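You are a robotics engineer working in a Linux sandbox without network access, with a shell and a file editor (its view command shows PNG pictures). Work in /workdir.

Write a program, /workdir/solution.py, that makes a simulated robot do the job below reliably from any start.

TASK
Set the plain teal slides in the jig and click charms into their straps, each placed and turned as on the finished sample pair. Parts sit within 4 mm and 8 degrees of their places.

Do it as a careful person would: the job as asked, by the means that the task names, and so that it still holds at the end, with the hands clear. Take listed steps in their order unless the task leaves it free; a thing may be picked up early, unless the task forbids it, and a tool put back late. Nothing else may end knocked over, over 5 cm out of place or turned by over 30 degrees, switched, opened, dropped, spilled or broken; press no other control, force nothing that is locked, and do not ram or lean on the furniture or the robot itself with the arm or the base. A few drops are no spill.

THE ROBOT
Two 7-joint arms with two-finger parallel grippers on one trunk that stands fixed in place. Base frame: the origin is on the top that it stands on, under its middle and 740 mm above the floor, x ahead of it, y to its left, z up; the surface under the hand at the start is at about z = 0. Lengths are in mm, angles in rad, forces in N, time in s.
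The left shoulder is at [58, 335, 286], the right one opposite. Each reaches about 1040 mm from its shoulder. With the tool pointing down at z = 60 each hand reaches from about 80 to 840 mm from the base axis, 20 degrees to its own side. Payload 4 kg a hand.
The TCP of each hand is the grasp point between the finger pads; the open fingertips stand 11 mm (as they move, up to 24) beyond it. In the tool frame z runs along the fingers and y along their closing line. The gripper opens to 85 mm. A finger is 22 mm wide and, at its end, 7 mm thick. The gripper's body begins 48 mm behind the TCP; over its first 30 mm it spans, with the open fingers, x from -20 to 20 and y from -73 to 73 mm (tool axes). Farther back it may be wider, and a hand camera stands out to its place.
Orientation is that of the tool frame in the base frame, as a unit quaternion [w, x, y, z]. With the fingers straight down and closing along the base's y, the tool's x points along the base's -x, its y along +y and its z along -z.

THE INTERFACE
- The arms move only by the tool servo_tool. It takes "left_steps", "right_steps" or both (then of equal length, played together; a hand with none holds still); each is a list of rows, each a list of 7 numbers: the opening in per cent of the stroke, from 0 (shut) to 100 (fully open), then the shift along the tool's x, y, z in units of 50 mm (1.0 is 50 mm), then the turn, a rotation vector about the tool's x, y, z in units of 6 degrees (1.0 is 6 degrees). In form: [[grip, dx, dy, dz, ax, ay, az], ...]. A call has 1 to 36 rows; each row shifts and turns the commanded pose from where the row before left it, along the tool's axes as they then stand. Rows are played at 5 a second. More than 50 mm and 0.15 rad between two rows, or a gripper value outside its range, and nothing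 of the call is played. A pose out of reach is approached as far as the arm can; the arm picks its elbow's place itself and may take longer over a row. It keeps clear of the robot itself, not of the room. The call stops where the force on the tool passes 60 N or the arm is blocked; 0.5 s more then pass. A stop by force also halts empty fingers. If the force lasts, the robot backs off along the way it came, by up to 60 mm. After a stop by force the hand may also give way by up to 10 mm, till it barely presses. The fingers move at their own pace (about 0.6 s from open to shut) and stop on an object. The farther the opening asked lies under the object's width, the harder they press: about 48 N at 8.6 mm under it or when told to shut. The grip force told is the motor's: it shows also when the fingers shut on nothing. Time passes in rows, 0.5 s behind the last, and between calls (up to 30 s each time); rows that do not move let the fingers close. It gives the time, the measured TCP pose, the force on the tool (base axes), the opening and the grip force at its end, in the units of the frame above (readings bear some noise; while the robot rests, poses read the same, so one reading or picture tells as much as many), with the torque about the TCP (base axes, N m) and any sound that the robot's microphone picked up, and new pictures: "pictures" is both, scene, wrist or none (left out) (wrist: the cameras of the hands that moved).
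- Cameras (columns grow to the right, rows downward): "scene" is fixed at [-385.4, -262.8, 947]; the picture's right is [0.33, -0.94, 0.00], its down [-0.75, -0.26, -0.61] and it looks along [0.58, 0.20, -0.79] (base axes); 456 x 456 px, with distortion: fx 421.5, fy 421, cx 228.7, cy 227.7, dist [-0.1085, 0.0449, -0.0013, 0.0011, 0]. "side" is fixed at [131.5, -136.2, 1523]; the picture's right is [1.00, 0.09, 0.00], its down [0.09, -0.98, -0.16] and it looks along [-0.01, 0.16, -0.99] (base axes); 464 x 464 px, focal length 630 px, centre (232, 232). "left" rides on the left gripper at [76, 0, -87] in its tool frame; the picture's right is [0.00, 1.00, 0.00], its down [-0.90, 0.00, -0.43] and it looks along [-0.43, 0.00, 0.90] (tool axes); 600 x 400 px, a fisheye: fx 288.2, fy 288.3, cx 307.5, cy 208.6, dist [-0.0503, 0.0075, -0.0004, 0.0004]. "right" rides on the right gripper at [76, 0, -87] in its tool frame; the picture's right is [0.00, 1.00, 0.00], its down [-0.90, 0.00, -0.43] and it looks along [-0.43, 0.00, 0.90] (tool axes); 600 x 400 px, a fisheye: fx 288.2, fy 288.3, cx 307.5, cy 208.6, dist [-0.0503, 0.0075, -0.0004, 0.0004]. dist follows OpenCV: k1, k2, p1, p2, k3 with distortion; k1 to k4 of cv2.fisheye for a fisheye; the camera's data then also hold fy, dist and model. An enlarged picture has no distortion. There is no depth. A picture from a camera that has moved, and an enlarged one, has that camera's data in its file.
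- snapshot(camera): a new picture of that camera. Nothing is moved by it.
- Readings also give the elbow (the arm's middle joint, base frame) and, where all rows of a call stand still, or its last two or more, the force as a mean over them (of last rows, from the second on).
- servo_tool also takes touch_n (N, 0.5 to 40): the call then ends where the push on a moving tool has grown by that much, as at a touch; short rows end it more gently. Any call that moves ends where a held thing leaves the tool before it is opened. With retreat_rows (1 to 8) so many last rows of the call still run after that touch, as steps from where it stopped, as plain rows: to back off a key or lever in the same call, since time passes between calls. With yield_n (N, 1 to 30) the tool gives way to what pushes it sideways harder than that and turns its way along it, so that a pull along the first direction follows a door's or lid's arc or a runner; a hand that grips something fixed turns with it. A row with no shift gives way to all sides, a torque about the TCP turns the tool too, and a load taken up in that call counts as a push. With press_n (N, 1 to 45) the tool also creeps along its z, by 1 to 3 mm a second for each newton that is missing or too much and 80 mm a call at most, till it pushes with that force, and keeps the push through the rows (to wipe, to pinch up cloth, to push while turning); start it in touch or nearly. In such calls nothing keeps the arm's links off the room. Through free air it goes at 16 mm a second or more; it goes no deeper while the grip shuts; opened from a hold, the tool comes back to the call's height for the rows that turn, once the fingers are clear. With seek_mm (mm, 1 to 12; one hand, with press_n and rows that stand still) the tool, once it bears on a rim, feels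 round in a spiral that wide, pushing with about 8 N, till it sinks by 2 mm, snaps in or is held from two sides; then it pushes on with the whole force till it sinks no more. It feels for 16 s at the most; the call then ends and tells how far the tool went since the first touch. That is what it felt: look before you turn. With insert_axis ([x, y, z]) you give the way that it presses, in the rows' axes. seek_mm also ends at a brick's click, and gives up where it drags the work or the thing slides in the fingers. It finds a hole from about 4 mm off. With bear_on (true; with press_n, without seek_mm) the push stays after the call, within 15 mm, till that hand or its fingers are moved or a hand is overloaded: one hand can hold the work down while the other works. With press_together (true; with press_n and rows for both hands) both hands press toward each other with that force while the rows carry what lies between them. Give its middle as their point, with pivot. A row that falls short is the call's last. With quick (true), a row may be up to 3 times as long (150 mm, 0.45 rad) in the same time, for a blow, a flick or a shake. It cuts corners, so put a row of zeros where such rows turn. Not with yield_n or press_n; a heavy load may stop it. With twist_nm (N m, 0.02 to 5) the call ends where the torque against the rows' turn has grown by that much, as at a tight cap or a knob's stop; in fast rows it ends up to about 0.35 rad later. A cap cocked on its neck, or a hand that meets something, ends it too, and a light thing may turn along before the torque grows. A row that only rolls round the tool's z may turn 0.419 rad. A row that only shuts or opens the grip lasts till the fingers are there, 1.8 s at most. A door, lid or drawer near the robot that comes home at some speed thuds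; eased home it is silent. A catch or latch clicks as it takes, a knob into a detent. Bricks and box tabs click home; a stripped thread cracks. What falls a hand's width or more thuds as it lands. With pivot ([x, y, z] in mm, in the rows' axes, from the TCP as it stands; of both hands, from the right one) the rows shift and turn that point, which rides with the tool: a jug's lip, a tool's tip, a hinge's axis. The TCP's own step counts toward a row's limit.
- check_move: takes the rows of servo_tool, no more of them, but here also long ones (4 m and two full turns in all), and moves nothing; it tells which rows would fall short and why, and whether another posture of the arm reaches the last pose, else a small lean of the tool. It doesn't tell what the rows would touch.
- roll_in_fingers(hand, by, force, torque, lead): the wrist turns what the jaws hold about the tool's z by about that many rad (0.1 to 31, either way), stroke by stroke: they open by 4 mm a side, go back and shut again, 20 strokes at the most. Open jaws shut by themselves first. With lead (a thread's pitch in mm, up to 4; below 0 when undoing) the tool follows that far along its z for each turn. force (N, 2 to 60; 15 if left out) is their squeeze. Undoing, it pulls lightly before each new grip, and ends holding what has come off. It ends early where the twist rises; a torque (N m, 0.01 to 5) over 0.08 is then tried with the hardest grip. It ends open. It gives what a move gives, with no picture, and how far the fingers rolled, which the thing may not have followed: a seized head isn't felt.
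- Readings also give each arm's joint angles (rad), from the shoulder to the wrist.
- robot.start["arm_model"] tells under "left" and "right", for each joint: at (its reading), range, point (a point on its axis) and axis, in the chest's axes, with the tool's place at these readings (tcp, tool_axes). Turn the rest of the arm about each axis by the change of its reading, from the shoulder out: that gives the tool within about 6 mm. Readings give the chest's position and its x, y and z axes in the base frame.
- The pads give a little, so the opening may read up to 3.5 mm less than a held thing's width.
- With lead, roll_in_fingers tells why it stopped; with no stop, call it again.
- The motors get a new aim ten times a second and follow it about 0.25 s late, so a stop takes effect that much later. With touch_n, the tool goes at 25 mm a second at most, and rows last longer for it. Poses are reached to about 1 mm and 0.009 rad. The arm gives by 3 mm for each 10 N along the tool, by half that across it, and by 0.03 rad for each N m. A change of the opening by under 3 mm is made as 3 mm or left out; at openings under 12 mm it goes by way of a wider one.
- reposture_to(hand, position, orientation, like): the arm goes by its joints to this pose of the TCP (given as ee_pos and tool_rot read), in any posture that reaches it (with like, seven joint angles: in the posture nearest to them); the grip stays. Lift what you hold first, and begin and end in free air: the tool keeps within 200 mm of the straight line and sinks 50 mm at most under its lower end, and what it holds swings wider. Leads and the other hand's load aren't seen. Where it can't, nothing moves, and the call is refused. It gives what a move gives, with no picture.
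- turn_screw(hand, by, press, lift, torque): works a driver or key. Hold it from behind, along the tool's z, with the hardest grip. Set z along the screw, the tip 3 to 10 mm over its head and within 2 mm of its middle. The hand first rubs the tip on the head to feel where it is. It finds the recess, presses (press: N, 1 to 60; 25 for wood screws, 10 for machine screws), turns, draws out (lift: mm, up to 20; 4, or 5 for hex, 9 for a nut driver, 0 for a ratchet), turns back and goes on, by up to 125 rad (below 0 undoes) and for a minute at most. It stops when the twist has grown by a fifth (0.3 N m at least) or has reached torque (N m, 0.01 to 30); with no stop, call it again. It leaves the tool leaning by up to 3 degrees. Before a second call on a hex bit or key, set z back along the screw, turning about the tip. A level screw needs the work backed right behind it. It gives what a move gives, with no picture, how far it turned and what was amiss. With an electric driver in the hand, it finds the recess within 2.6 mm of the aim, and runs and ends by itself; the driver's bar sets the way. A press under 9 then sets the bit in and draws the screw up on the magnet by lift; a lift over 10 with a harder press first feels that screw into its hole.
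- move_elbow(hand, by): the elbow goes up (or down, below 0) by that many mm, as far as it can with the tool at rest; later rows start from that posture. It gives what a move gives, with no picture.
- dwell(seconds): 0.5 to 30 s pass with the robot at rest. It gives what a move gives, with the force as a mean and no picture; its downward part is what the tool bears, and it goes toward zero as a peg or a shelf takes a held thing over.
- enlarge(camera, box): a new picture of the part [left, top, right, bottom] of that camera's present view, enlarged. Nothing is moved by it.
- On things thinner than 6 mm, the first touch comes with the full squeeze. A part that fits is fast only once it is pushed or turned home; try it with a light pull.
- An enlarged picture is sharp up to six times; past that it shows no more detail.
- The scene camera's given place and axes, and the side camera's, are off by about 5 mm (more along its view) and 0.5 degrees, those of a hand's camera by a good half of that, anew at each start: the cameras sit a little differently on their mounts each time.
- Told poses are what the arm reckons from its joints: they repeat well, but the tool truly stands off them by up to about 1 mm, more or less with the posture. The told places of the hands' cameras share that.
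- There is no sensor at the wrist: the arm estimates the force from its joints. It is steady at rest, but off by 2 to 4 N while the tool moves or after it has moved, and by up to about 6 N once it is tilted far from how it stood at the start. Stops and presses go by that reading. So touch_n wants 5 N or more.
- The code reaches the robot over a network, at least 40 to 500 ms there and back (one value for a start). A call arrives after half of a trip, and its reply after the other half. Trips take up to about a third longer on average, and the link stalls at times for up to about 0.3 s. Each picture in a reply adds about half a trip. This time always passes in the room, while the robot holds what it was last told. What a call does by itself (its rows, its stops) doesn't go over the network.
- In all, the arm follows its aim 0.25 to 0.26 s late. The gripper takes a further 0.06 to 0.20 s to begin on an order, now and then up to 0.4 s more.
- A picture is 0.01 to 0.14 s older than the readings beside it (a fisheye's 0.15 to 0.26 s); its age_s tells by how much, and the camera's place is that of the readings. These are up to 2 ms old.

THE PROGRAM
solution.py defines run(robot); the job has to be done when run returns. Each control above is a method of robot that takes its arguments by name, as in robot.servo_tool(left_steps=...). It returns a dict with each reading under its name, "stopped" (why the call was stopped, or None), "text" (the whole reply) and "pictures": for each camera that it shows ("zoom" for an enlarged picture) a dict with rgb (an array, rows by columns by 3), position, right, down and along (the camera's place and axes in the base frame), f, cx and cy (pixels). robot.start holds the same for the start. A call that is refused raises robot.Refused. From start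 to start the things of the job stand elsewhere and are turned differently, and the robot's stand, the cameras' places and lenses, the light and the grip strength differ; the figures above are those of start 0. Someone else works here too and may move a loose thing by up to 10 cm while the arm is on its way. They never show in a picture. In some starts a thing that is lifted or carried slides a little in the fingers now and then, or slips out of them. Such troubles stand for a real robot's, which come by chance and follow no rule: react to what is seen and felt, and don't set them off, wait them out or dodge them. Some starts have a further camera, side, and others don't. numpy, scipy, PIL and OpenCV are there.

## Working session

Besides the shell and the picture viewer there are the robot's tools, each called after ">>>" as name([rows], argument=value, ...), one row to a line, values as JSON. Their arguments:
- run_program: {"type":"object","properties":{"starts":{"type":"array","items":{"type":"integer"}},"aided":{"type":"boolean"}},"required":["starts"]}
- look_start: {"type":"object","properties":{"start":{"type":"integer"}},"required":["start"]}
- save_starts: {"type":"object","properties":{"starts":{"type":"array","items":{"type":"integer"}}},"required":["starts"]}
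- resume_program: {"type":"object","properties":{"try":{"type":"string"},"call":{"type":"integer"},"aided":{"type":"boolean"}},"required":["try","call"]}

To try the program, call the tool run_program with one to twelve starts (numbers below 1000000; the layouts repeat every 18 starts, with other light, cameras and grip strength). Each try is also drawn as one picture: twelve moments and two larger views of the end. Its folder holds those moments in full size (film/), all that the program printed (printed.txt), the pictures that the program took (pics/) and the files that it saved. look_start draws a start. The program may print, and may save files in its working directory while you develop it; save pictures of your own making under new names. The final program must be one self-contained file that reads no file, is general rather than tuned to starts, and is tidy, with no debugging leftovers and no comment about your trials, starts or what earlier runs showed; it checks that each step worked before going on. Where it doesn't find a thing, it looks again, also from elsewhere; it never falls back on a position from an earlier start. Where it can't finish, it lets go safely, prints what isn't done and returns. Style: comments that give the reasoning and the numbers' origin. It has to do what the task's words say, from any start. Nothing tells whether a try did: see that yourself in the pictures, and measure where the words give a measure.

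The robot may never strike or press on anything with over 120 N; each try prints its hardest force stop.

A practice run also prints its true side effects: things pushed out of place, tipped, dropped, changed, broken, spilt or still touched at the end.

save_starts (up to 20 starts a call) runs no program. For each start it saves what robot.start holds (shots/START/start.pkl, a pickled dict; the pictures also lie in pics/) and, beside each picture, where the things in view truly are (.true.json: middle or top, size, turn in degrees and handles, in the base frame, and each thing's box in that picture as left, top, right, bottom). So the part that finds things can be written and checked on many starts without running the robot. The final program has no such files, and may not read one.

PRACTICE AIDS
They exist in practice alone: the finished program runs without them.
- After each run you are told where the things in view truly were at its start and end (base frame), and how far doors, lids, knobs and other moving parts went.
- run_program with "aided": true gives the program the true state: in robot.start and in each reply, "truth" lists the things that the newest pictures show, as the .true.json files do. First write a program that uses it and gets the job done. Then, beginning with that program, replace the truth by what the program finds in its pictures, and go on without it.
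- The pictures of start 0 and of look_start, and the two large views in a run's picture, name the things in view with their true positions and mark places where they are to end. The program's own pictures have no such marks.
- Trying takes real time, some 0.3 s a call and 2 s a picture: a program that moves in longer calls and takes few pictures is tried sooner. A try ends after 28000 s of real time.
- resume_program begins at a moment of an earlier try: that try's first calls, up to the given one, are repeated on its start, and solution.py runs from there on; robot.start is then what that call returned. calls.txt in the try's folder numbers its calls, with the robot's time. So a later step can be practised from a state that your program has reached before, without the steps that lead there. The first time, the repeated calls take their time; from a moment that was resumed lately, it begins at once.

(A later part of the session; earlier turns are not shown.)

```bash
cd /workdir && sed -n 1,280p dev/p4_motion.py
```

```text
# ---------------------------------------------------------------------------------------------
# The room and the arms.  The robot keeps clear of itself but not of the room, and it falls short
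# without a word at a joint's limit, so every move is first tried on a model.
# ---------------------------------------------------------------------------------------------

class Trouble(Exception):
    """A step did not work."""


class NoWay(Trouble):
    """An arm can't get to a pose; nothing has gone wrong so far."""


class Solid:
    """Something to keep clear of: a box in its own frame, unless distance is overridden."""

    riders = ()     # other solids that are fixed to it

    def __init__(self, pose, low, high):
        self.pose, self.low, self.high = pose, np.array(low, float), np.array(high, float)

    def distance(self, points):
        return box_distance(points, self.low, self.high)

    def distance_to(self, points, far=60.0):
        """Distance of points in the base frame; more than far is not reckoned."""
        middle = carry(self.pose, (self.low + self.high)[None] / 2)
        near = np.all(np.abs(points - middle) < np.abs(rot(self.pose)) @ (self.high - self.low) / 2 + far, 1)
        d = np.full(len(points), float(far))
        if near.any():
            d[near] = self.distance((points[near] - pos(self.pose)) @ rot(self.pose))
        return np.minimum(d, far)


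class Rod(Solid):
    """An upright or leaning cylinder between two points."""

    def __init__(self, start, end, radius):
        axis = np.subtract(end, start, dtype=float)
        lean = turn(np.cross(EZ, axis) + 1e-6 * EX, np.arccos(unit(axis)[2]))
        super().__init__(pose_of(lean, start), (-radius, -radius, 0), (radius, radius, norm(axis)))

    def distance(self, points):
        radial = np.column_stack([norm(points[:, :2]), np.zeros(len(points)), points[:, 2]])
        return box_distance(radial, self.low, self.high)


class Room:
    """All that stands on the table, whose top is at z = 0.

    What has not been looked at may be in the way.  So the hands keep above other work, except among
    the things that were found and where the table was seen to be bare; and the arms keep inside a
    fence round those things, short of any wall.
    """

    OTHER_WORK = 100.0      # a little over the sign, the tallest thing of this job
    BORDER = 60.0           # room taken to be free round what was found
    CELL = 10               # mm a cell on the map of the free table
    CELLS = np.moveaxis(np.mgrid[-400:1000:CELL, -1000:1000:CELL, :1], 0, -1)[:, :, 0]

    def __init__(self):
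        self.solids = [Rod((0, 0, 0), (0, 0, 48), 56), Rod((0, 0, 0), (0, 0, 105), 42),    # post,
                       Solid(np.eye(4), (-115, -32, 70), (78, 32, 107)),                   # bracket
                       Rod((-6, 0, 100), (-144, 0, 731), 34)]                              # and mast
        self.found = np.array([[1e4, 1e4], [-1e4, -1e4]])       # low and high corner
        self.fence = np.array([[-300.0, -480], [640, 480]])     # the robot's own place
        self.free = np.zeros(self.CELLS.shape[:2], np.float32)  # how far each cell is inside the free table

    @staticmethod
    def widen(corners, points):
        corners[:] = (np.minimum(corners[0], points[:, :2].min(0) - Room.BORDER),
                      np.maximum(corners[1], points[:, :2].max(0) + Room.BORDER))

    def set_free(self, cells):
        self.free = self.CELL * cv2.distanceTransform(np.uint8(cells | (self.free > 0)), cv2.DIST_L2, 0)

    def add(self, solid):
        self.solids.append(solid)
        for corners in (self.found, self.fence):
            self.widen(corners, carry(solid.pose, grid(*zip(solid.low, solid.high))))
        self.set_free(box_distance(self.CELLS[..., :2], *self.found) < 0)
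        return solid

    def distance(self, points, without=(), far=50.0):
        """Distance of points from the nearest solid."""
        flat = np.asfortranarray(points.reshape(-1, 3))
        d = [solid.distance_to(flat, far) for solid in self.solids if solid not in without]
        return reduce(np.minimum, d).reshape(points.shape[:-1])

    def clearance(self, balls, without=(), enough=16.0):
        """The least room round each set of balls; a ball is [x, y, z, radius]."""
        x, y, z, radius = np.moveaxis(balls, -1, 0)
        (x0, y0), (x1, y1) = self.fence
        cell = np.moveaxis((balls[..., :2] - self.CELLS[0, 0, :2]) / self.CELL + 0.5, -1, 0).astype(int)
        free = self.free.take(np.ravel_multi_index(cell, self.free.shape, mode="clip"))
        other_work = np.where(free > 0, np.maximum(free, z - self.OTHER_WORK), z - self.OTHER_WORK)
        solids = self.distance(balls[..., :3], without, enough + radius.max())
        return (reduce(np.minimum, (z, x - x0, x1 - x, y - y0, y1 - y, other_work, solids)) - radius).min(-1)


def carry_balls(T, balls):
    points = carry(T, balls[:, :3])
    return np.concatenate([points, np.broadcast_to(balls[:, 3:], points.shape[:-1] + (1,))], -1)


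def gripper_distance(points, gap):
    """Distance of points in a tool's frame from its hand."""
    return np.min([Rod((0, 0, -230), (0, 0, -102), 40).distance_to(points, 200)]
                  + [box_distance(points, *box) for box in gripper_boxes(gap)], 0)


def euler_zyz(M):
    return (np.arctan2(M[:, 1, 2], M[:, 0, 2]), np.arccos(np.clip(M[:, 2, 2], -1, 1)),
            np.arctan2(M[:, 2, 1], -M[:, 2, 0]))


class Arm:
    """Kinematics of a ball-hinge-ball arm that points straight up when all joints read zero."""

    def __init__(self, model, chest):
        self.at = np.array(model["at"])
        self.low, self.high = np.transpose(model["range"])
        # Tighter limits keep the ball joints from winding up; a stretched elbow is weak and inexact.
        self.low[1:5], self.high[[2, 4]] = (0, -1.8, 0.3, -2.2), (1.8, 2.2)
        self.axis = unit(np.array(model["axis"]) @ rot(chest).T)
        self.point = carry(chest, np.array(model["point"]))
        axes = Rotation.from_matrix(np.transpose(model["tool_axes"])).as_matrix()
        self.tool = chest @ pose_of(axes, model["tcp"])
        tool, axis, point = (x[0] for x in self.forward(np.zeros((1, 7))))
        self.upright, self.sign = rot(tool), np.sign(axis[range(7), [2, 1, 2, 1, 2, 1, 2]])
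        self.shoulder = np.r_[point[0, :2], point[1, 2]]
        self.upper, self.fore, self.wrist = np.diff([*point[1::2, 2], tool[2, 3]])

    def forward(self, q):
        """For rows of joint angles: the tool's pose, the joints' axes and points on these."""
        R = turn(self.axis, q - self.at)
        T = pose_of(R, self.point - np.einsum("njab,jb->nja", R, self.point))
        for i in range(1, 7):
            T[:, i] = T[:, i - 1] @ T[:, i]
        axes, points = (np.einsum("njab,jb->nja", rot(T), v) for v in (self.axis, self.point))
        return T[:, 6] @ self.tool, axes, points + pos(T)

    def settle(self, q, goals, steps):
        """Goes to the goals by the least joint motion, as the robot does between two rows.

        Also returns whether they were reached.
        """
        for _ in range(steps):
            tool, axes, points = self.forward(q)
            error = np.hstack([(pos(goals) - pos(tool)) / 300, rotvec(rot(goals) @ np.swapaxes(rot(tool), 1, 2))])
            J = np.concatenate([np.cross(axes, pos(tool)[:, None] - points) / 300, axes], 2)
            damped = np.swapaxes(J, 1, 2) @ J + 1e-4 * np.eye(6)
            q = q + (J @ np.linalg.solve(damped, error[..., None]))[..., 0]
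        return q, np.abs(error).max(1) < 3e-3

    def slack(self, q):
        """How far (rad) the joints are from their limits."""
        return np.minimum(q - self.low, self.high - q).min(1)

    def posture(self, goals, twist=0.0):
        """Joint angles with the elbow at its highest place, and their slack.

        The wrist can make each turn in two ways.  It takes the one in which the forearm's twist is
        nearer to the given one.
        """
        span = pos(goals) - goals[:, :3, 2] * self.wrist - self.shoulder
        d, u = norm(span), unit(span)
        out = unit(EZ - u * u[:, 2:])
        a, b = self.upper, self.fore
        rise = np.arccos(np.clip((a * a + d * d - b * b) / (2 * a * d), -1, 0.999))[:, None]
        bend = np.arccos(np.clip((d * d - a * a - b * b) / (2 * a * b), -1, 0.999))
        z, y = u * np.cos(rise) + out * np.sin(rise), np.cross(out, u)
        upper = np.stack([np.cross(y, z), y, z], 2)
        wrist = np.swapaxes(upper @ turn(EY, bend), 1, 2) @ rot(goals) @ self.upright.T
        azimuth = np.arctan2(u[:, 1], u[:, 0])
        q = np.column_stack([azimuth, np.arccos(u[:, 2]) - rise[:, 0], 0 * d, bend, *euler_zyz(wrist)]) * self.sign
        q, reached = self.settle(q, goals, 4)
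        both = wrap(np.array([q, q * (1, 1, 1, 1, 1, -1, 1) + (0, 0, 0, 0, np.pi, 0, np.pi)]))
        slack = np.where(reached, [self.slack(way) for way in both], -1)
        pick = (np.abs(both[..., 4] - twist) + 9 * (slack < 0)).argmin(0), np.arange(len(q))
        return both[pick], slack[pick]

    def follow(self, q, path):
        """The present posture and those that the arm will take, as far as it can keep to a path."""
        postures, least = [q], min(0.03, self.slack(q[None])[0] - 0.005)
        for goal in path:
            q, reached = self.settle(postures[-1][None], goal[None], 4)
            if not reached[0] or self.slack(q)[0] < least:
                break
            postures.append(q[0])
        return np.array(postures)

    def joints(self, q):
        """Where the shoulder, elbow, wrist and flange are."""
        tool, axes, _ = self.forward(q)
        elbow = self.shoulder + axes[:, 2] * self.sign[2] * self.upper
        wrist, flange = (pos(tool) - tool[:, :3, 2] * back for back in (self.wrist, 190))
        return np.stack([np.broadcast_to(self.shoulder, elbow.shape), elbow, wrist, flange], 1)

    def links(self, q):
        """Balls that cover the arm down to its flange; the links are about 100 mm thick."""
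        joints = self.joints(q)
        s = np.linspace(0, 1, 8)[:, None, None, None]
        centres = np.swapaxes(joints[:, :-1] * (1 - s) + joints[:, 1:] * s, 0, 1)
        radii = np.broadcast_to(np.array([[60], [52], [48]]), centres.shape[:-1] + (1,))
        return np.concatenate([centres, radii], -1).reshape(len(q), -1, 4)


def between(start, goal, s):
    swing = from_rotvec(s * rotvec(rot(goal) @ rot(start).T))
    return pose_of(swing @ rot(start), pos(start) + s * (pos(goal) - pos(start)))


def straight(start, goal, step):
    """Poses along a straight line, one per row; rows may take 50 mm and 0.15 rad at the most."""
    off = inv(start) @ goal
    n = max(1, int(np.ceil(max(norm(pos(off)) / step, norm(rotvec(rot(off))) / 0.1))))
    return between(start, goal, np.arange(1, n + 1)[:, None] / n)


def spaced(poses, step, twist):
    """A curved path cut into even rows."""
    swing = norm(rotvec(rot(poses[1:]) @ rot(inv(poses[:-1]))))
    run = np.r_[0, np.cumsum(np.maximum(norm(np.diff(pos(poses), axis=0)) / step, swing / twist) + 1e-6)]
    s = np.linspace(0, run[-1], int(np.ceil(run[-1])) + 1)[1:]
    places = np.column_stack([np.interp(s, run, c) for c in pos(poses).T])
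    return pose_of(Slerp(run, Rotation.from_matrix(rot(poses)))(s).as_matrix(), places)


class Link:
    """The robot, its newest readings, and how many charms it has heard snap in and not pop out."""

    def __init__(self, robot):
        self.robot, self.state, self.snaps = robot, dict(robot.start), 0

    def call(self, control, **arguments):
        try:
            reply = getattr(self.robot, control)(**arguments)
        except self.robot.Refused as refusal:
            raise Trouble(f"{control} was refused: {refusal}") from None
        self.state.update(reply)
        heard = " ".join(re.findall(r"heard:(.*)", reply["text"]))
        self.snaps += heard.count("snap") + heard.count("click") - heard.count("pop")
        return reply


class Hand(Solid):
    """One arm with its gripper and camera."""

    def __init__(self, link, room, name):
        self.link, self.room, self.name = link, room, name
        start = link.state
        chest = pose_of(Rotation.from_matrix(np.transpose(start["chest axes"])).as_matrix(),
                        start["chest position"])
        self.arm = Arm(start["arm_model"][name], chest)
        # Parked, the arm stands tall with the hand hanging down, so that the other can pass under it.
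        self.berths = np.array([(0, 0.25, 0, 0.6, 0, 1.8, roll) for roll in np.arange(-2, 2.1, 0.5)])
        shoulder, elbow = self.arm.joints(self.berths)[0, :2]
        self.stand = [Rod(shoulder * (1, 1, 0), shoulder + 45 * EZ, 47), Rod(shoulder, elbow, 60)]
        self.low, self.high = np.array([(-56, -76, -230), (98, 76, 25)])
        self.aim, self.opening = self.pose, STROKE      # as last commanded
        self.load, self.grasp = None, None      # what it holds, and that thing's pose in the tool
        self.width = 0.0                        # of that thing, between the fingers
        self.lens = link.call("snapshot", camera=name)["pictures"][name]
        self.mount = inv(self.pose) @ camera_pose(self.lens)
        self.mount_error = np.eye(4)
        room.solids += [self, *self.stand]
        room.widen(room.fence, np.vstack([carry(self.pose, gripper_skin(STROKE)[:, :3]),
                                          *(self.arm.joints(self.q[None])[0] + y * EY for y in (-30, 30))]))

    def read(self, what):
        return np.array(self.link.state[f"{self.name}_{what}"], float)

    @property
    def pose(self):
        return pose_of(Rotation.from_quat(np.roll(self.read("tool_rot"), -1)).as_matrix(),
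                       self.read("ee_pos"))

    @property
```

```bash
cd /workdir && sed -n 281,560p dev/p4_motion.py
```

```text
    def q(self):
        return self.read("joint angles")

    @property
    def gap(self):
        return float(self.read("finger_gap"))

    @property
    def holding(self):
        """The motor's force also shows when the fingers have shut on nothing."""
        return self.gap > 2 and self.read("gripper_force") > 3

    def distance(self, points):
        return gripper_distance(points, self.gap)

    def distance_to(self, points, far=60.0):
        balls = self.arm.links(self.q[None])[0]
        return np.minimum(super().distance_to(points, far), (cdist(points, balls[:, :3]) - balls[:, 3]).min(1))

    # ---- trying a move on the model

    @property
    def cargo(self):
        return (self.load, *self.load.riders) if self.load else ()

    def clearance(self, poses, without=()):
        """Room round the hand and its load at each of these poses."""
        balls = gripper_skin(round(self.gap))
        if self.load and self.load not in without:
            balls = np.vstack([balls, at_height(carry(self.grasp, self.load.skin), 0)])
        return self.room.clearance(carry_balls(poses, balls), (self, *self.cargo, *without))

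    def arm_clearance(self, postures, without=()):
        return self.room.clearance(self.arm.links(postures), (self, *self.stand, *self.cargo, *without))

    def postures(self, goals, without=()):
        """For each goal the arm's posture, and its slack; that is -1 if the arm has no room."""
        q, slack = self.arm.posture(goals)
        return q, np.where(self.arm_clearance(q, without) > 10, slack, -1)

    def rows(self, path):
        """A path as rows for servo_tool: steps from the commanded pose, in the tool's own axes."""
        poses = np.concatenate([[self.aim], path])
        steps = inv(poses[:-1]) @ poses[1:]
        return np.column_stack([np.full(len(path), 100 * self.opening / STROKE),
                                pos(steps) / 50, deg(rotvec(rot(steps))) / 6]).tolist()

    def foresee(self, path):
        """The postures on a path, as far as the arm can follow it clear of the room."""
        postures = self.arm.follow(self.q, path)
        room = self.arm_clearance(postures)
        return postures[1:np.argmax(np.r_[room < min(0, room[0] - 1), True])]

    def allowed(self, path):
        """Whether the robot itself finds nothing against a path."""
        rows = self.rows(path[::-(len(path) // 36 + 1)][::-1])
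        return "fall short" not in self.link.call("check_move", **{f"{self.name}_steps": rows})["text"]

    def routes(self, goal, posture):
        """Paths to a pose on which the hand and its load stay clear, the lowest first.

        The tool turns as it would if the joints went evenly to the given posture, so that none
        of them is asked to pass its limit.  Near either end it may follow its own axis.
        """
        start, s = self.aim, np.linspace(0, 1, 21)[:, None]
        swing = self.arm.forward(self.q + s * (posture - self.q))[0]
        swing[0], swing[-1] = start, goal
        margin = min(12, self.clearance(np.array([start, goal])).min() - 1)
        for back, floor in product((0, 70), (0, 60, 90, 130, 180, 260, 340)):
            ends = swing @ shift(0, 0, -back)
            for places in (pos(ends[0]) + s * (pos(ends[-1]) - pos(ends[0])), pos(ends)):
                if 0 < floor < places[:, 2].min():
                    continue
                lifted = pose_of(rot(swing), np.maximum(places, (-np.inf, -np.inf, floor)))
                poses = np.concatenate([[start, ends[0]], lifted, [ends[-1], goal]])
                if self.clearance(spaced(poses, 20, 0.1)).min() > margin:
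                    yield spaced(poses, 40, 0.125)

    def leg(self, goal):
        """A whole path to a pose, or else the part of one that gets the joints nearest; or None."""
        parts, (posture,) = [], self.arm.posture(goal[None], self.q[4] / 2)[0]
        for path in self.routes(goal, posture):
            postures = self.foresee(path)
            if len(postures) == len(path) and self.allowed(path):
                return path
            if n := len(postures) * 2 // 3:
                parts.append((norm(postures[n - 1] - posture), path[:n]))
        for left, part in sorted(parts, key=lambda item: item[0])[:4]:
            if left < norm(self.q - posture) - 0.15 and self.allowed(part):
                return part
        return None

    # ---- moving

    def play(self, path, rest=0, **options):
        """Takes the tool through poses, one per row, and returns why it stopped, if it did.

        Rows count from the commanded pose, which isn't told.  The tool comes to rest about half
        a millimetre beside it, differently each time, so one reading corrects it only in part.
        """
        rows, moves = self.rows([*path, *[path[-1]] * rest]), not np.allclose(path[-1], self.aim)
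        for first in range(0, len(rows), 36):
            steps = {f"{self.name}_steps": rows[first:first + 36]}
            stopped = self.link.call("servo_tool", **steps, **options)["stopped"]
            if stopped:
                break
        if stopped or "press_n" in options or (moves and self.error(path[-1]) > 3):
            self.aim = self.pose
        elif moves:
            self.aim = between(path[-1], self.pose, 0.3)
        if self.load:
            self.load.pose = self.pose @ self.grasp
            if self.gap < 2 or ("the held thing left" in str(stopped) and not self.holding):
                self.load = None
                raise Trouble(f"something slipped out of the {self.name} hand")
        return stopped

    def error(self, goal):
        """How far off a pose the tool is, in mm; a turn counts as at 50 mm from its axis."""
        off = inv(goal) @ self.pose
        return max(norm(pos(off)), 50 * norm(rotvec(rot(off))))

    def go_straight(self, goal, step=20.0):
        """A short move through free air."""
        stopped = self.play(straight(self.aim, goal, step), rest=1)
        if stopped or self.error(goal) > 5:
            raise Trouble(f"the {self.name} hand fell short ({stopped})")

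    def feel_to(self, goal):
        """A slow move that ends at a touch; returns how far short of the goal that was.

        8 N is twice the error of the force reading on the move.
        """
        self.play(straight(self.aim, goal, 3), rest=1, touch_n=8)
        return self.error(goal)

    def set_opening(self, opening):
        """Foam that gives between the fingers can end the call early; then it is repeated."""
        self.opening = float(np.clip(opening, 0, STROKE))
        if self.play(self.aim[None], rest=3):
            self.play(self.aim[None], rest=3)

    def let_go(self):
        self.load = None
        self.set_opening(max(self.width, self.gap) + SPARE)

    def raise_elbow(self):
        """Turning the tool makes the elbow drift aside; this brings it back on top."""
        top = self.arm.posture(self.pose[None])[0]
        drop = np.diff(self.arm.joints(np.vstack([self.q, top]))[:, 1, 2])[0]
        if drop > 8 and self.arm_clearance(top)[0] > 0:
            self.link.call("move_elbow", hand=self.name, by=float(drop))
            self.aim = self.pose

    def head_for(self, goal):
        """Goes to a pose, in several legs if the elbow would drift into something; False if stuck."""
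        for _ in range(4):
            if (path := self.leg(goal)) is None:
                break
            stopped = self.play(path, rest=1)
            if stopped or self.error(path[-1]) > 6:
                raise Trouble(f"the {self.name} hand did not get there ({stopped})")
            self.raise_elbow()
            if np.allclose(path[-1], goal, atol=0.01):
                return True
        return False

    def travel(self, goal):
        """Goes to a pose in free air; if need be, by way of an easy posture over the table."""
        (posture,), (slack,) = self.arm.posture(goal[None])
        if slack < 0.035 or self.arm_clearance(posture[None])[0] < 5:
            note("unreachable", pos(goal), goal[:3, 2], posture, slack, self.arm_clearance(posture[None]))
            raise NoWay(f"the {self.name} hand can't reach a pose")
        if self.head_for(goal):
            return
        halfway = (self.q + posture) / 2
        for bends, roll in product([(np.clip(halfway[0], 0.2, 0.9), 0.4, 0, 1.8, 0, 0.95),      # low, on the way
                                    (np.clip(self.q[0], 0.2, 1.3), 0.25, 0, 1.3, 0, 1.55)],     # high, on the spot
                                   np.clip([self.q[6], halfway[6], posture[6]], -2.3, 2.3)):
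            easy = np.array([(*bends, roll)])
            tool = self.arm.forward(easy)[0]
            if min(self.clearance(tool), self.arm_clearance(easy)) > 10:
                if self.head_for(tool[0]) and self.head_for(goal):
                    return
        raise NoWay(f"the {self.name} hand finds no way")

    @property
    def parked(self):
        return norm(pos(self.pose) - pos(self.arm.forward(self.berths)[0][0])) < 20

    def unwind(self, posture):
        """An arm may start with its shoulder turned over, which only a move by the joints undoes."""
        way = np.linspace(self.q, posture, 20)
        tools = self.arm.forward(way)[0]
        if min(self.clearance(tools).min(), self.arm_clearance(way).min()) > 5:
            self.link.call("reposture_to", hand=self.name, position=pos(tools[-1]).tolist(), like=posture.tolist(),
                           orientation=np.roll(Rotation.from_matrix(rot(tools[-1])).as_quat(), 1).tolist())
            self.aim = self.pose

    def park(self):
        cost = np.abs(self.berths[:, 6] - self.q[6]) + 0.9 * np.abs(self.berths[:, 6])
        for posture in self.berths[np.argsort(cost)[:4]]:
            with suppress(Trouble):
                if self.q[1] < 0:
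                    self.unwind(posture)
                if not self.parked:
                    self.travel(self.arm.forward(posture[None])[0][0])

    # ---- seeing

    def enlarge(self, point, radius):
        """An enlarged picture of a ball that is given in the tool frame."""
        local = carry(inv(self.mount), point[None])[0]
        angle = np.arctan2(norm(local[:2]), local[2])
        bent = angle * np.polyval([*self.lens["dist"][::-1], 1], angle ** 2)
        centre = unit(local[:2]) * bent * self.lens["f"] + (self.lens["cx"], self.lens["cy"])
        half = max(8, self.lens["f"] * np.arctan(radius / norm(local)))
        size = np.array(self.lens["rgb"].shape[1::-1])
        box = np.r_[np.clip(centre - half, 0, size - 16), np.clip(centre + half, 16, size)]
        return self.link.call("enlarge", camera=self.name,
                              box=[int(x) for x in box])["pictures"]["zoom"]

    def look(self, point, radius):
        picture = self.enlarge(carry(inv(self.pose), point[None])[0], radius)
        return View(picture, camera_pose(picture) @ self.mount_error)

    def viewpoints(self, point, radius, distance, others=()):
        """Tool poses that show a ball from that distance, the handiest first.

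        They look from at least 27 degrees beside the other views, and keep the hand above whatever
        has not been found yet.  The fingers begin 14 degrees
        under the picture's middle, and the picture ends 36 degrees above it.
        """
        half = deg(np.arctan(radius / distance))
        offs = rad([-10] if half > 15 else [half - 31, -8, 16 - half])
        rays = turn(EX, -offs) @ EZ @ rot(self.mount).T
        leans = [np.eye(3)] + [turn((*axis, 0), rad(lean)) for lean in (20, 40) for axis in circle(1, n=8)]
        yaws = turn(EZ, yaw_of(self.pose @ pose_of(DOWN)) + np.arange(12) * np.pi / 6)
        R = np.repeat((np.array(leans)[:, None] @ yaws @ DOWN).reshape(-1, 3, 3), len(rays), 0)
        sight = (R @ np.resize(rays, (len(R), 3))[..., None])[..., 0]
        poses = pose_of(R, point - sight * distance - R @ pos(self.mount))
        q, slack = self.postures(poses)
        cost = np.where(slack > 0.2, 0.5 * np.abs(q - self.q).sum(1) + 3 * np.arccos(-sight[:, 2]), np.inf)
        cost[carry(poses, gripper_boxes(STROKE)[:, 1])[..., 2].min(1) < Room.OTHER_WORK] = np.inf
        for view in others:
            cost[sight @ unit(point - view.eye) > np.cos(rad(27))] = np.inf
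        for i in np.argsort(cost)[:np.isfinite(cost).sum()]:
            line = point - sight[i] * np.arange(radius + 20, distance, 12.0)[:, None]
            skin = carry_balls(poses[i], gripper_skin(STROKE))
            if (self.room.distance(line, (self,)).min() > 12 and self.clearance(poses[i]) > 13
                    and skin[:, 2].min() > Room.OTHER_WORK):
                yield poses[i]

    def inspect(self, point, radius, distance, others=()):
        """Goes where a ball can be seen, and takes an enlarged picture of it."""
        if self.opening < STROKE and not self.load:
            self.set_opening(STROKE)
        for farther in (1, 1.35):
            for pose in islice(self.viewpoints(point, radius, distance * farther, others), 3):
                with suppress(Trouble):
                    self.travel(pose)
                    return self.look(point, radius)
        raise Trouble(f"the {self.name} hand finds no place to look from")

    def calibrate(self):
        """Finds where the camera really sits; at their stop the pads' distance is known best."""
        if self.gap < STROKE - 1:
            self.set_opening(STROKE)
        picture = self.enlarge(np.array([5, 0, -6.0]), 56)
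        error, share = mount_error(View(picture, inv(self.pose) @ camera_pose(picture)), STROKE)
        if share > 0.85:
            self.mount_error = error
        return share > 0.85
```

```bash
cd /workdir && cat dev/p6_survey.py
```

```text
# ---------------------------------------------------------------------------------------------
# Finding things.  Colour and size suggest a place; a close look then has to confirm it.
# ---------------------------------------------------------------------------------------------

FINE, COARSE = 2, 4     # mm a cell, on the maps for charms and for larger things


def colour(hue=(-60, 300), saturation=(0, 1), brightness=(0.3, 9)):
    """A test for a range of colours, as View.hsv gives them."""
    return lambda *hsv: np.all([(low <= c) & (c <= high) for c, (low, high)
                                in zip(hsv, (hue, saturation, brightness))], 0)


TABLE = colour(saturation=(0, 0.25), brightness=(0.55, 9))


def flower_like(hue, saturation, brightness):
    """A flower has just the table's colour.  Its yellow eye tells it best; else the shadow round it."""
    def around(image, radius):
        return np.array([np.roll(image, by, (0, 1)) for by in np.round(circle(radius / FINE, n=12)).astype(int)])

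    white = TABLE(hue, saturation, brightness)
    eye = colour((20, 55), (0.5, 1), (0.45, 9))(hue, saturation, brightness) & (around(white, 7.5).mean(0) > 0.9)
    shadow = around(cv2.erode(brightness, np.ones((3, 3))), 12)
    depth = np.minimum(np.median(around(brightness, 6), 0) - np.sort(shadow, 0)[-3],
                       np.median(around(brightness, 20) - shadow, 0))
    shaded = np.clip(depth / 0.15, 0, 0.85) * (cv2.blur(np.float32(saturation < 0.25), (7, 7)) > 0.9)
    return cv2.dilate(np.maximum(eye, shaded * (around(white, 6).mean(0) > 0.9)), np.ones((5, 5)))


# How a thing looks from above: the colour, size and height of what stands out, the score that
# it usually gets, and how far that part is at least from any other thing.
Cue = namedtuple("Cue", "name test size z usual room")
CUES = {cue.name: cue for cue in (
    Cue("jig", colour((25, 46), (0.22, 0.56)), (244, 240), Jig.TOP, 0.75, 40),
    Cue("rack", colour(saturation=(0, 0.3), brightness=(0.22, 0.6)), (256, 110), Rack.TOP, 0.9, 40),
    Cue("slide", colour((150, 200), (0.28, 1)), (216, 84), 30, 0.65, 25),
    Cue("sign", colour((-25, 15), (0.15, 1), (0.4, 9)), (124, 24), 68, 0.58, 40),
    Cue("heart", colour((-12, 9), (0.58, 1), (0.42, 9)), (16, 16), 10, 0.55, 3),
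    Cue("flower", flower_like, (10, 10), 12, 1.0, 3),
    Cue("star", colour((36, 60), (0.56, 1)), (16, 16), 10, 0.4, 3),
    Cue("fish", colour((10, 29), (0.58, 1)), (14, 14), 10, 0.7, 3))}


@lru_cache(maxsize=None)
def matches(view, cue):
    """Rows [x, y, z, yaw, score], the best first.

    The score is the share of the cue's colour inside its size, less the share round it.
    """
    cell = FINE if cue.name in SHAPES else COARSE
    xs, ys = np.arange(-100, 900, cell), np.arange(-900, 900, cell)
    places = at_height(grid(xs, ys), cue.z)
    mask = cue.test(*view.hsv(places.reshape(len(xs), -1, 3))).astype(np.float32)
    half = np.array(cue.size) / 2
    n = int((norm(half) + 12) / cell)
    offsets = grid(*[np.arange(-n, n + 1) * cell] * 2)
    yaws, scores = rad(np.arange(0, 180, 6) if cell == COARSE else [0]), []
    for yaw in yaws:
        d = box_distance(offsets @ turn(EZ, yaw)[:2, :2], -half, half).reshape(2 * n + 1, -1)
        inside, around = d <= 0, (d > 3) & (d < 12)
        scores.append(cv2.filter2D(mask, -1, inside / inside.sum() - around / around.sum()).ravel())
    rows = np.column_stack([places, yaws[np.argmax(scores, 0)], np.max(scores, 0) / cue.usual])
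    rows = rows[rows[:, 4] > 0.25]
    return rows[np.argsort(-rows[:, 4])[:3000]]


# A close view may show no table to measure colours against, so these ranges allow for a cast.
BODIES = {"heart": colour((-18, 10), (0.45, 1), (0, 1)), "flower": colour(saturation=(0, 0.4), brightness=(0, 1)),
          "star": colour((33, 64), (0.45, 1), (0, 1)), "fish": colour((10, 33), (0.45, 1), (0, 1))}
EYE = colour((20, 62), (0.4, 1), (0, 1))


def coloured(shape, pose, view):
    """Whether a view shows a charm's colour inside its outline, and a flower's eye on its face."""
    def share(test, points):
        return test(*view.hsv(carry(pose, points)[None], white=255)).mean()

    facing = unit(view.eye - pos(pose)) @ pose[:3, 2] > 0.3
    if shape.name == "flower" and facing and share(EYE, shape.face(0.2)) < 0.5:
        return False
    return share(BODIES[shape.name], shape.face(0.75) - MIDDLE) > 0.5


class Missing(Trouble):
    """A thing was looked for everywhere in vain."""


class Survey:
    """Looks for things with the hand cameras, and enters them in the room."""

    # Looks that together cover what the hands can reach; each shows 400 mm of the table.
    TILES = at_height(grid((110, 400, 690), np.arange(-600, 601, 300)), 0)

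    def __init__(self, room, hands):
        self.room, self.hands = room, hands
        self.bases = []     # things that a charm may lie on; the jig comes first
        self.start_afresh()

    def start_afresh(self):
        """Once a thing has moved, the old pictures mislead."""
        self.views, self.refuted, self.tiles = [], {}, {}
        matches.cache_clear()

    def make_way(self, hand):
        for other in self.hands:
            if other is not hand and not other.load:
                other.park()

    def look(self, point, radius, distance, count=1, others=()):
        """Pictures of a ball from as many directions, by the hand that has it easier."""
        def effort(hand):
            return abs(norm((point - hand.arm.shoulder)[:2]) - 400) + 120 * hand.parked

        for hand in sorted(self.hands, key=effort):
            with suppress(Trouble):
                self.make_way(hand)
                views = []
                for _ in range(count):
                    views.append(hand.inspect(point, radius, distance, [*others, *views]))
                return views
        raise Trouble("neither hand can look at a place")

    def scan(self, point, radius, distance, others=()):
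        """A wide look that is kept for the search.  It also shows where the table is bare."""
        view, = self.look(point, radius, distance, others=others)
        self.views.append(view)
        self.room.set_free(TABLE(*view.hsv(Room.CELLS)))
        return view

    def unexplained(self, view, cue, rows):
        """The matches that no known thing accounts for, and their lines of sight from the top down."""
        sight = (view.eye - rows[:, :3]) / (view.eye[2] - cue.z)
        rays = rows[:, None, :3] + sight[:, None] * (np.arange(100, 9, -5) - cue.z)[:, None]
        bases = self.bases if cue.name in SHAPES else self.bases[:1] if cue.name == "slide" else ()
        free = self.room.distance(rays, (*self.hands, *bases)).min(1) > cue.room if len(rows) else []
        return rows[free], rays[free]

    def suggest(self, cue, least, near, reach):
        """The best match in any view that is still open, as a point and a yaw; or None."""
        best, score = None, least
        for view in self.views:
            rows = matches(view, cue)
            rows = rows[(rows[:, 4] > score) & (norm(rows[:, :2] - near[:2]) < reach)]
            for point in self.refuted.setdefault(cue, []):
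                rows = rows[norm(rows[:, :2] - point[:2]) > max(14, cue.size[0] / 2)]
            rows, rays = self.unexplained(view, cue, rows)
            if len(rows):
                point, (yaw, score) = rows[0, :3], rows[0, 3:]
                for base in self.bases if cue.name in SHAPES else ():   # it may lie on one of these
                    if (d := base.distance_to(rays[0])).min() < 1:
                        point = max(point, rays[0, np.argmax(d < 7)], key=lambda p: p[2])
                best = point, yaw
        return best

    def find(self, name, confirm, near):
        """Looks about until confirm(point, yaw) accepts a suggestion, and returns what that gives.

        It takes the nearest tiles one by one, less choosy with each, and then the first of them
        again from other directions.
        """
        cue, order = CUES[name], np.argsort(norm(self.TILES - near))
        for step, tile in enumerate([*order[:9], *order[:4], None]):
            for _ in range(2 if step < 3 else 1):
                if spot := self.suggest(cue, max(0.35, 0.75 - 0.08 * step), near, 470 + 20 * step):
                    with suppress(Trouble):
                        return confirm(*spot)
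                    self.refuted[cue].append(spot[0])
            if step == 8:
                self.refuted[cue] = []
            taken = self.tiles.setdefault(tile, [])
            if tile is not None and len(taken) <= step // 9:
                with suppress(Trouble):
                    taken.append(self.scan(self.TILES[tile], 200, 450, taken))
        raise Missing(f"no {name} is to be seen")

    def closer(self, name, point, others=()):
        """A close look at a large thing, and the best match in it."""
        cue = CUES[name]
        radius = max(140, norm(np.array(cue.size)) / 2 + 25)
        view = self.scan(point, radius, 2.2 * radius, others)
        rows = matches(view, cue)
        rows, _ = self.unexplained(view, cue, rows[norm(rows[:, :2] - point[:2]) < cue.size[0] / 2])
        if not len(rows):
            raise Trouble(f"no {name} there")
        return view, rows[0]

    def fit_flat(self, name, edges, point, others=()):
        """The poses in which a large thing may stand there, on the table or on the jig."""
        view, match = self.closer(name, point, others)
        on_jig = name == "slide" and self.bases[0].distance_to(match[None, :3] * (1, 1, 0)) < 1
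        return view, search_flat(edges, view, match[:3], Jig.TOP if on_jig else 0)

    def jig_at(self, point, _):
        """Other work has a jig too, but this one's rims are white."""
        jig = Jig(np.eye(4))
        view, ((jig.pose, share), *_) = self.fit_flat("jig", jig.edges, point)
        _, saturation, brightness = view.hsv(carry(jig.pose, np.array(jig.rims(-jig.RIM_WIDTH / 2))))
        if share < 0.6 or np.median(saturation) > 0.25 or np.median(brightness) < 0.55:
            raise Trouble("not the jig")
        self.bases.append(jig)
        return self.room.add(jig)

    def rack_at(self, point, _):
        rack = Rack(np.eye(4))
        view, ((rack.pose, share), *_) = self.fit_flat("rack", rack.edges, point)
        if share < 0.5 or not view.shows(carry(rack.pose, rack.edges()[:, :3])).all():
            raise Trouble("not the rack")
        heads = carry(rack.pose, rack.HOLES + HEAD * EZ)[:, None] + at_height(circle(6), 0)
        _, saturation, brightness = view.hsv(heads)
        rack.taken = np.mean((saturation > 0.35) | (brightness > 0.75), 1) > 0.4
        self.bases.append(rack)
        return self.room.add(rack)

    def slide_at(self, point, _):
        """A slide is known by the word on its heel; a finished one has charms over its holes."""
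        views = []
        for _ in range(2):      # a steep look may hide the word behind the strap or the lip
            view, fits = self.fit_flat("slide", Slide(np.eye(4)).edges, point, views)
            views.append(view)
            for pose, _ in fits:
                if side := Slide(pose).read_foot(view):
                    heads = carry(pose, HOLES + HEAD * EZ)[:, None] + at_height(circle(6), 0)
                    return self.room.add(Slide(pose, side, CUES["slide"].test(*view.hsv(heads)).mean() < 0.4))
        raise Trouble("not a slide")

    def sign_at(self, point, _):
        """Colour gives the red word's place, and its direction to about 10 degrees."""
        views = []
        for _ in range(2):      # one look may only graze the card
            view, match = self.closer("sign", point, views)
            views.append(view)
            yaws = match[3] + rad(grid((-90, 90), np.arange(-12, 13, 2)).sum(1))
            sign = max(map(Sign, flat_pose(*match[:2], 0, yaws)), key=lambda sign: sign.read(view))
            note("sign", pos(sign.pose), deg(yaw_of(sign.pose)), sign.read(view))
            if sign.read(view) > 0.55:
                return self.room.add(sign)
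        raise Trouble("not the sign")

    def settle(self, shape, pose, views):
        """Moves a charm along the views until it rests on something; also gives how unlikely that is.

        Two views tell its distance to about 2.5 mm.  The table's height is known to 0.5 mm, and
        the other things to 1.5 mm; a peg may be in one of their holes.
        """
        steps = np.arange(-5, 5.1, 0.5)
        poses = moved(pose, np.outer(steps, unit(sum(view.eye - pos(pose) for view in views))))
        skin = carry(poses, shape.skin)
        table, things = skin[..., 2].min(1) / 0.5, self.room.distance(skin, self.hands) / 1.5
        sunk = np.minimum(table, things[:, shape.skin[:, 2] >= 0].min(1)).clip(max=0)
        afloat = np.minimum(table, things.min(1)).clip(min=0)
        cost = sunk ** 2 + afloat ** 2 + (steps / 2.5) ** 2
        cost[self.room.distance(carry(poses, MIDDLE[None]), self.hands)[:, 0] < 2] = np.inf     # known already
        return poses[np.argmin(cost)], cost.min()

    def charm_at(self, shape, point, _):
        """Two close views give a charm's pose.

        Colour puts its middle up to 12 mm off.  By chance, up to half of the edges find a match.
        """
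        views, best, score = self.look(point, 32, 225, 2), None, 0.0
        for centre in point + at_height([(0, 0), *circle(9, n=5)], 0):
            for pose, share in search_charm(shape, views, centre):
                if share > max(0.55, score) and all(coloured(shape, pose, view) for view in views):
                    pose, cost = self.settle(shape, pose, views)
                    if cost < 6 and share - 0.03 * cost > score:
                        best, score = pose, share - 0.03 * cost
            if score > 0.9:     # seen edge-on, even a wrong turn may fit nearly this well
                break
        note("charm", shape.name, point, round(score, 2), *(() if best is None else (pos(best), best[:3, 2])))
        if best is None:
            raise Trouble(f"no {shape.name} there")
        return self.room.add(Charm(shape, best))

    def look_at_strap(self, slide):
        return self.look(carry(slide.pose, HOLES).mean(0), 46, 200, 2)

    def read_sample(self, sample):
        """For each hole: the charm's shape, and its pose on the slide."""
        views, charms = self.look_at_strap(sample), []
        for point in carry(sample.pose, HOLES + MIDDLE + MAT * EZ):
            share, charm = max(((share, Charm(shape, pose)) for shape in SHAPES.values()
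                                for pose, share in search_charm(shape, views, point, upright=True)),
                               key=lambda fit: fit[0])
            note("sample", charm, round(share, 2), pos(charm.pose), deg(yaw_of(charm.pose)).round(1))
            if share < 0.5:
                raise Trouble("a charm on the sample can't be made out")
            charms.append(charm)
        # The row of its charms tells the slide's turn better than its outline does.
        places = np.array([pos(self.room.add(charm).pose) for charm in charms])
        (xx, xy), (yx, yy) = (HOLES - HOLES.mean(0)).T[:2] @ places[:, :2]
        yaw = np.arctan2(xy - yx, xx + yy)
        return [(charm.shape, flat_pose(*hole, yaw_of(charm.pose) - yaw)) for charm, hole in zip(charms, HOLES)]
```

```bash
cd /workdir && cat dev/p7_plan.py dev/d_dev.py
```

```text
# ---------------------------------------------------------------------------------------------
# Planning how to hold a charm
# ---------------------------------------------------------------------------------------------

LIFT = 30.0         # things are lifted straight up by this much, which frees a peg and clears a rim
FLIPS = np.array([np.eye(4), flat_pose(0, 0, 0, np.pi)])    # the camera on either side

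# A way to move a thing: the tool's pose in the thing's frame, the thing's width there and how much
# less the fingers may shut to, and the thing's poses on the way.
Hold = namedtuple("Hold", "score hand pose width give places")


@lru_cache(maxsize=None)
def finger_skin(width):
    """Balls of no size on the space that the fingers sweep when they close on that width."""
    boxes = gripper_boxes(width)[:4] + np.array([[[0, 0, 0], [0, SPARE / 2, 0]],
                                                 [[0, -SPARE / 2, 0], [0, 0, 0]]] * 2)
    return at_height(np.vstack([box_skin(*box, 4.5) for box in boxes]), 0)


class Grip:
    """One way of taking a charm, with all the places that the pads may have on it.

    R is the tool's attitude in the charm's frame.  contacts are the lines that the pads touch,
    each that long.  margin tells for each pose how far it may be off: 2 mm of every line must be
    well inside the pad, whose tip is rounded over its last millimetre.
    """

    PLACES = grid(np.arange(-10.0, 11), np.arange(0.0, 13))     # across the pad, and from its tip

    def __init__(self, R, width, contacts, length, flaw=0.0, give=3.5):
        centre = contacts.mean((0, 1))
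        across, depth = self.PLACES.T[:, :, None, None]
        x, _, z = np.moveaxis((contacts - centre) @ R, -1, 0)
        inside = np.minimum(PAD_HALF - np.abs(x + across), depth - z - 1)
        self.margin = np.clip(inside / 2.5, 0, 1).mean(-1).min(-1) * length - 2
        offsets = np.column_stack([self.PLACES[:, 0], 0 * self.margin, fingertip(width) - self.PLACES[:, 1]])
        self.poses = pose_of(R, centre - offsets @ R.T)
        self.R, self.width, self.flaw, self.give = R, width, flaw, give


def rolled(closing, rolls):
    """Tool attitudes that close along a line in the head's plane; roll 0 faces the charm."""
    return turn(closing, rad(rolls)) @ np.column_stack([np.cross(closing, -EZ), closing, -EZ])


def head_grips(shape, most_roll):
    for angle, half in shape.grips.items():
        closing, across = turn(EZ, rad(angle)).T[:2]
        u, v = shape.rim @ closing[:2], shape.rim @ across[:2]
        touched = min((v[u > u.max() - 0.1], v[u < u.min() + 0.1]), key=np.ptp)
        centre = closing * (u.max() + u.min()) / 2 + across * (touched.max() + touched.min()) / 2
        contacts = np.array([np.linspace(0, HEAD * EZ, 12) + centre + s * half * across for s in (-1, 1)])
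        for R in rolled(closing, np.arange(-most_roll, most_roll + 1, 15)):
            yield Grip(R, np.ptp(u), contacts, HEAD, flaw=0.5 * (half == 0))


def peg_grips(pose):
    """Grips that leave the head free for the other hand; one closing line is level."""
    level = unit(np.cross(rot(pose)[2], EZ) + 1e-3 * EX)
    contacts = np.linspace(0, (2 - PEG) * EZ, 12)[None]
    for closing in turn(EZ, rad(np.arange(0, 180, 15))) @ level:
        for R in rolled(closing, [90, 105, 120, 135, 150, -90, -105, -120, -135, -150]):
            grip = Grip(R, 2 * PEG_RADIUS, contacts, PEG - 1.5)
            pads = grid(*gripper_boxes(grip.width)[0].T)
            grip.margin = np.minimum(grip.margin, -carry(grip.poses, pads)[..., 2].max(1))
            yield grip


def pinches(charm):
    """Grips from above on whatever sticks out, good enough to carry a charm out of a corner.

    The farther the two touched points are out of line, the more it will turn as the pads shut.
    """
    for R in rot(charm.pose).T @ turn(EZ, rad(np.arange(0, 180, 10))) @ DOWN:
        across, closing, down = R.T
        u = (charm.skin - MIDDLE) @ closing
        skew = np.cross(charm.skin[u > u.max() - 0.4].mean(0) - charm.skin[u < u.min() + 0.4].mean(0), closing)
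        contacts = MIDDLE + closing * (u.max() + u.min()) / 2 + circle(4, n=12) @ np.array([across, down])
        for lean in turn(closing, rad([0, 20, -20, 40, -40])):
            yield Grip(lean @ R, np.ptp(u), contacts[None], 5, flaw=norm(skew) / 8, give=np.ptp(u) - 4)


class Planner:
    """Finds holds that leave room for the fingers and that an arm can reach."""

    LEAST = 0.5     # mm of margin: the tool comes to rest about this far off its aim
    AMPLE = 2.0     # more margin than this gains nothing

    def __init__(self, room, hands):
        self.room, self.hands = room, hands
        self.rng, self.whim = np.random.default_rng(0), 0.0    # after a failure, choices vary

    def margins(self, grip, place, margin, without):
        """The margins that are left when the charm is at that place."""
        left = np.full(len(margin), -1.0)
        kept = np.flatnonzero(margin > self.LEAST)
        if (rot(place) @ grip.R)[2, 2] < -0.6:      # leaning farther, the hand meets the table
            skin = finger_skin(round(grip.width))
            for balls in (skin[skin[:, 2] == skin[:, 2].max()][::5], skin):     # few points first
                if len(kept):
                    free = self.room.clearance(carry_balls(place @ grip.poses[kept], balls), without, self.AMPLE)
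                    kept, free = kept[free > self.LEAST], free[free > self.LEAST]
            if len(kept):
                left[kept] = np.minimum(margin[kept], free)
        return left

    def holds(self, charm, grips, *stops):
        """Holds that suit one of the places at each stop, the best first."""
        without, found = (charm, *self.hands), []
        for grip in grips:
            ways = [(grip.margin, ())]
            for stop in stops:
                ways = [(self.margins(grip, place, margin, without), (*places, place))
                        for margin, places in ways for place in stop]
                ways = [way for way in ways if way[0].max() > self.LEAST]
            for (margin, places), flip in product(ways, FLIPS):
                i = np.argmax(np.minimum(margin, self.AMPLE) + 0.1 * grip.margin
                              - 0.02 * np.abs(grip.PLACES[:, 0]))
                score = min(margin[i], self.AMPLE) - grip.flaw
                found.append(Hold(score, None, grip.poses[i] @ flip, grip.width, grip.give, places))
        return self.feasible(found, charm)

    def feasible(self, found, thing):
        """Those holds that have room and are in reach, each with its hand; the best first."""
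        roomy, ways_in, holds = [], [], []
        for hold in found:
            tools = np.array(hold.places) @ hold.pose
            way_in = np.concatenate([tools, tools @ shift(0, 0, -thing.STANDOFF)])
            skin = carry_balls(way_in, gripper_skin(round(hold.width + SPARE)))
            if self.room.clearance(skin, (thing, *thing.riders, *self.hands), 1.0).min() > 0:
                lean = np.arccos(np.clip(-tools[:, 2, 2], -1, 1)).sum()
                roomy.append(hold._replace(score=hold.score - 0.7 * lean))
                ways_in.append(np.concatenate([way_in, moved(tools, LIFT * EZ)]))
        for hand in self.hands if roomy else ():
            q, slack = hand.postures(np.concatenate(ways_in), self.hands)
            q, slack = q.reshape(len(roomy), -1, 7), slack.reshape(len(roomy), -1).min(1)
            cost = (2.5 * np.maximum(0.4 - slack, 0) + 0.02 * np.abs(q[:, 0] - hand.q).sum(1)
                    + 0.03 * np.ptp(q, axis=1).sum(1) + self.whim * self.rng.random(len(roomy)))
            holds += [hold._replace(score=hold.score - c, hand=hand)
                      for hold, c, free in zip(roomy, cost, slack) if free > 0.08]
        return sorted(holds, key=lambda hold: -hold.score)

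    def slide_holds(self, slide, *places):
        """A bare slide is taken by the strap's two edges, near its middle and clear of the rims.

        That would squeeze the charms, so with these it is taken across the sole behind the strap.
        """
        if not slide.riders:
            leans = from_rotvec(rad(grid(np.arange(-35, 36, 7), (0, -8, 8), [0]))) @ turn(EZ, np.pi / 2)
            point, width = (np.mean(STRAP_ENDS), 0, STRAP_TOP - 2), STROKE - SPARE
        else:
            leans = from_rotvec(rad(grid((0, -8, 8), np.arange(-40, 11, 10), [0])))
            point, width = (-45, slide.side, Slide.LIP + 1), 70
        grips = (pose_of(leans @ DOWN, point)[:, None] @ FLIPS).reshape(-1, 4, 4)
        return self.feasible([Hold(0, None, grip, width, width - 40, places) for grip in grips], slide)

    def meeting(self, charm, give, take):
        """A pose of the charm at which two hands can hold it at once, or None.

        The hands lean evenly from both sides.  A hold on the thin peg is the least sure one, so
        they meet near the charm and low over the table, where a drop does no harm.
        """
        skins = [gripper_skin(round(hold.width + SPARE)) for hold in (give, take)]
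        way_in = inv(give.pose) @ take.pose @ shift(0, 0, 1) @ pose_of(p=np.outer((0, 0.5, 1), -charm.STANDOFF * EZ))
        points = carry(way_in, skins[1][:, :3]).reshape(-1, 3)
        if np.min(gripper_distance(points, give.width + SPARE) - 3 * np.tile(skins[1][:, 3], 3)) < 0.5:
            return None
        down = unit(give.pose[:3, 2] + take.pose[:3, 2])
        upright = turn(np.cross(down, -EZ) + 1e-6 * EX, np.arccos(-down[2]))
        spots = grid(np.arange(200, 560, 80), np.arange(-480, 481, 80), (60, 110))
        below = self.room.clearance(at_height(spots * (1, 1, 0) + 70 * EZ, 0)[:, None], (charm, *self.hands), 50.0)
        spots = spots[below > 45]
        poses = pose_of((turn(EZ, np.arange(12) * np.pi / 6) @ upright)[:, None], spots).reshape(-1, 4, 4)
        cost = pos(poses)[:, 2] / 100 + norm(pos(poses) - pos(charm.pose)) / 250
        cost, links = cost + self.whim * self.rng.random(len(poses)), []
        for hold in (give, take):
            q, slack = hold.hand.arm.posture(poses @ hold.pose)
            cost += np.where(slack > 0.15, 2 * np.maximum(0.6 - slack, 0), np.inf)
            cost += 4 * np.maximum(q[:, 0] - 1.1, 0)    # swung farther across, an arm gets hemmed in
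            links.append(hold.hand.arm.links(q))
        a, b = links[0][:, :, None], links[1][:, None]
        cost[(norm(a[..., :3] - b[..., :3]) - a[..., 3] - b[..., 3]).min((1, 2)) < 60] = np.inf
        for i in np.argsort(cost)[:min(40, np.isfinite(cost).sum())]:
            if all(self.room.clearance(carry_balls(poses[i] @ hold.pose, skin), (charm, *self.hands)) > 15
                   and self.room.clearance(arm[i], (charm, *hold.hand.stand, *self.hands)) > 15
                   for hold, skin, arm in zip((give, take), skins, links)):
                return poses[i]
        return None

    def handover(self, charm, goals):
        """One hand's hold on the peg, the other's on the head, and where they meet; or None."""
        gives = self.holds(charm, peg_grips(charm.pose), [charm.pose])
        takes = self.holds(charm, head_grips(charm.shape, 0), goals) if gives else []
        pairs = [(give, take) for give in gives for take in takes if give.hand is not take.hand]
        for give, take in sorted(pairs, key=lambda pair: -pair[0].score - pair[1].score)[:60]:
            meeting = self.meeting(charm, give, take)
            if meeting is not None:
                return give, take, meeting
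        return None


# ---- dev only
import pickle, time, traceback, os
np.set_printoptions(precision=1, suppress=True, linewidth=200)
LIMIT = 2200
DEV = dict(link=None, n=0, calls=0, t0=time.time(), views=[])
def note(*a):
    print('%4d %5.0f' % (DEV['calls'], DEV['link'].state['clock'] if DEV['link'] else 0), *[getattr(x, 'name', type(x).__name__) if isinstance(x, Solid) else x for x in [round(float(y), 2) if isinstance(y, float) else y for y in a]], flush=True)
def keep(view, e, pose):
    DEV['views'].append(dict(call=DEV['calls'], rgb=cv2.imencode('.jpg', np.clip(view.rgb, 0, 255).astype(np.uint8), [1, 93])[1], f=view.f, c=view.centre, cam=view.pose, e=e, pose=pose))
_call = Link.call
def call(self, control, **k):
    DEV['link'] = self; DEV['calls'] += 1
    if self.state['clock'] > LIMIT: raise RuntimeError('dev time limit')
    r = _call(self, control, **k)
    if r.get('truth') and control == 'enlarge': DEV['truth'] = r['truth']
    h = [l for l in r['text'].split('\n') if 'heard' in l]
    if r.get('stopped') and 'as was asked' not in str(r['stopped']) or h: note('  >', control, r.get('stopped'), h)
    return r
Link.call = call
_look = Hand.look
def look(self, point, radius):
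    v = _look(self, point, radius); keep(v, None, point); return v
Hand.look = look
_inspect = Hand.inspect
def inspect(self, point, radius, distance, others=()):
    try: v = _inspect(self, point, radius, distance, others)
    except Trouble as t: note('inspect failed', self.name, point, round(radius), t); raise
    if radius > 60: note('inspect', self.name, point, round(radius))
    return v
Hand.inspect = inspect
_search_flat = search_flat
def search_flat(edges, view, centre, z):
    f = _search_flat(edges, view, centre, z); note('flat', pos(f[0][0]), deg(yaw_of(f[0][0])).round(1), [round(float(s), 2) for _, s in f]); return f
def truth(*words):
    for t in DEV.get('truth', []):
        if all(w in t['name'] for w in words): note('    truth', t['name'], t['centre'], t.get('yaw'), t.get('tilt'))
_misfit = Job.misfit
def misfit(self, slide):
    try: return _misfit(self, slide)
    finally: truth('plain', Slide.FEET[slide.side].lower())
Job.misfit = misfit
_confirm = Job.confirm
def confirm(self, hand, thing):
    try: return _confirm(self, hand, thing)
    except Trouble:
        note('    thought', pos(thing.pose)); truth(thing.name.split()[0]); raise
Job.confirm = confirm
_run = run
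def run(robot):
    try: _run(robot)
    except Exception: traceback.print_exc(); print(traceback.format_exc())
    finally:
        note('real', round(time.time() - DEV['t0']), 'cpu', round(time.process_time()))
        pickle.dump(DEV['views'], open('views.pkl', 'wb'))
```

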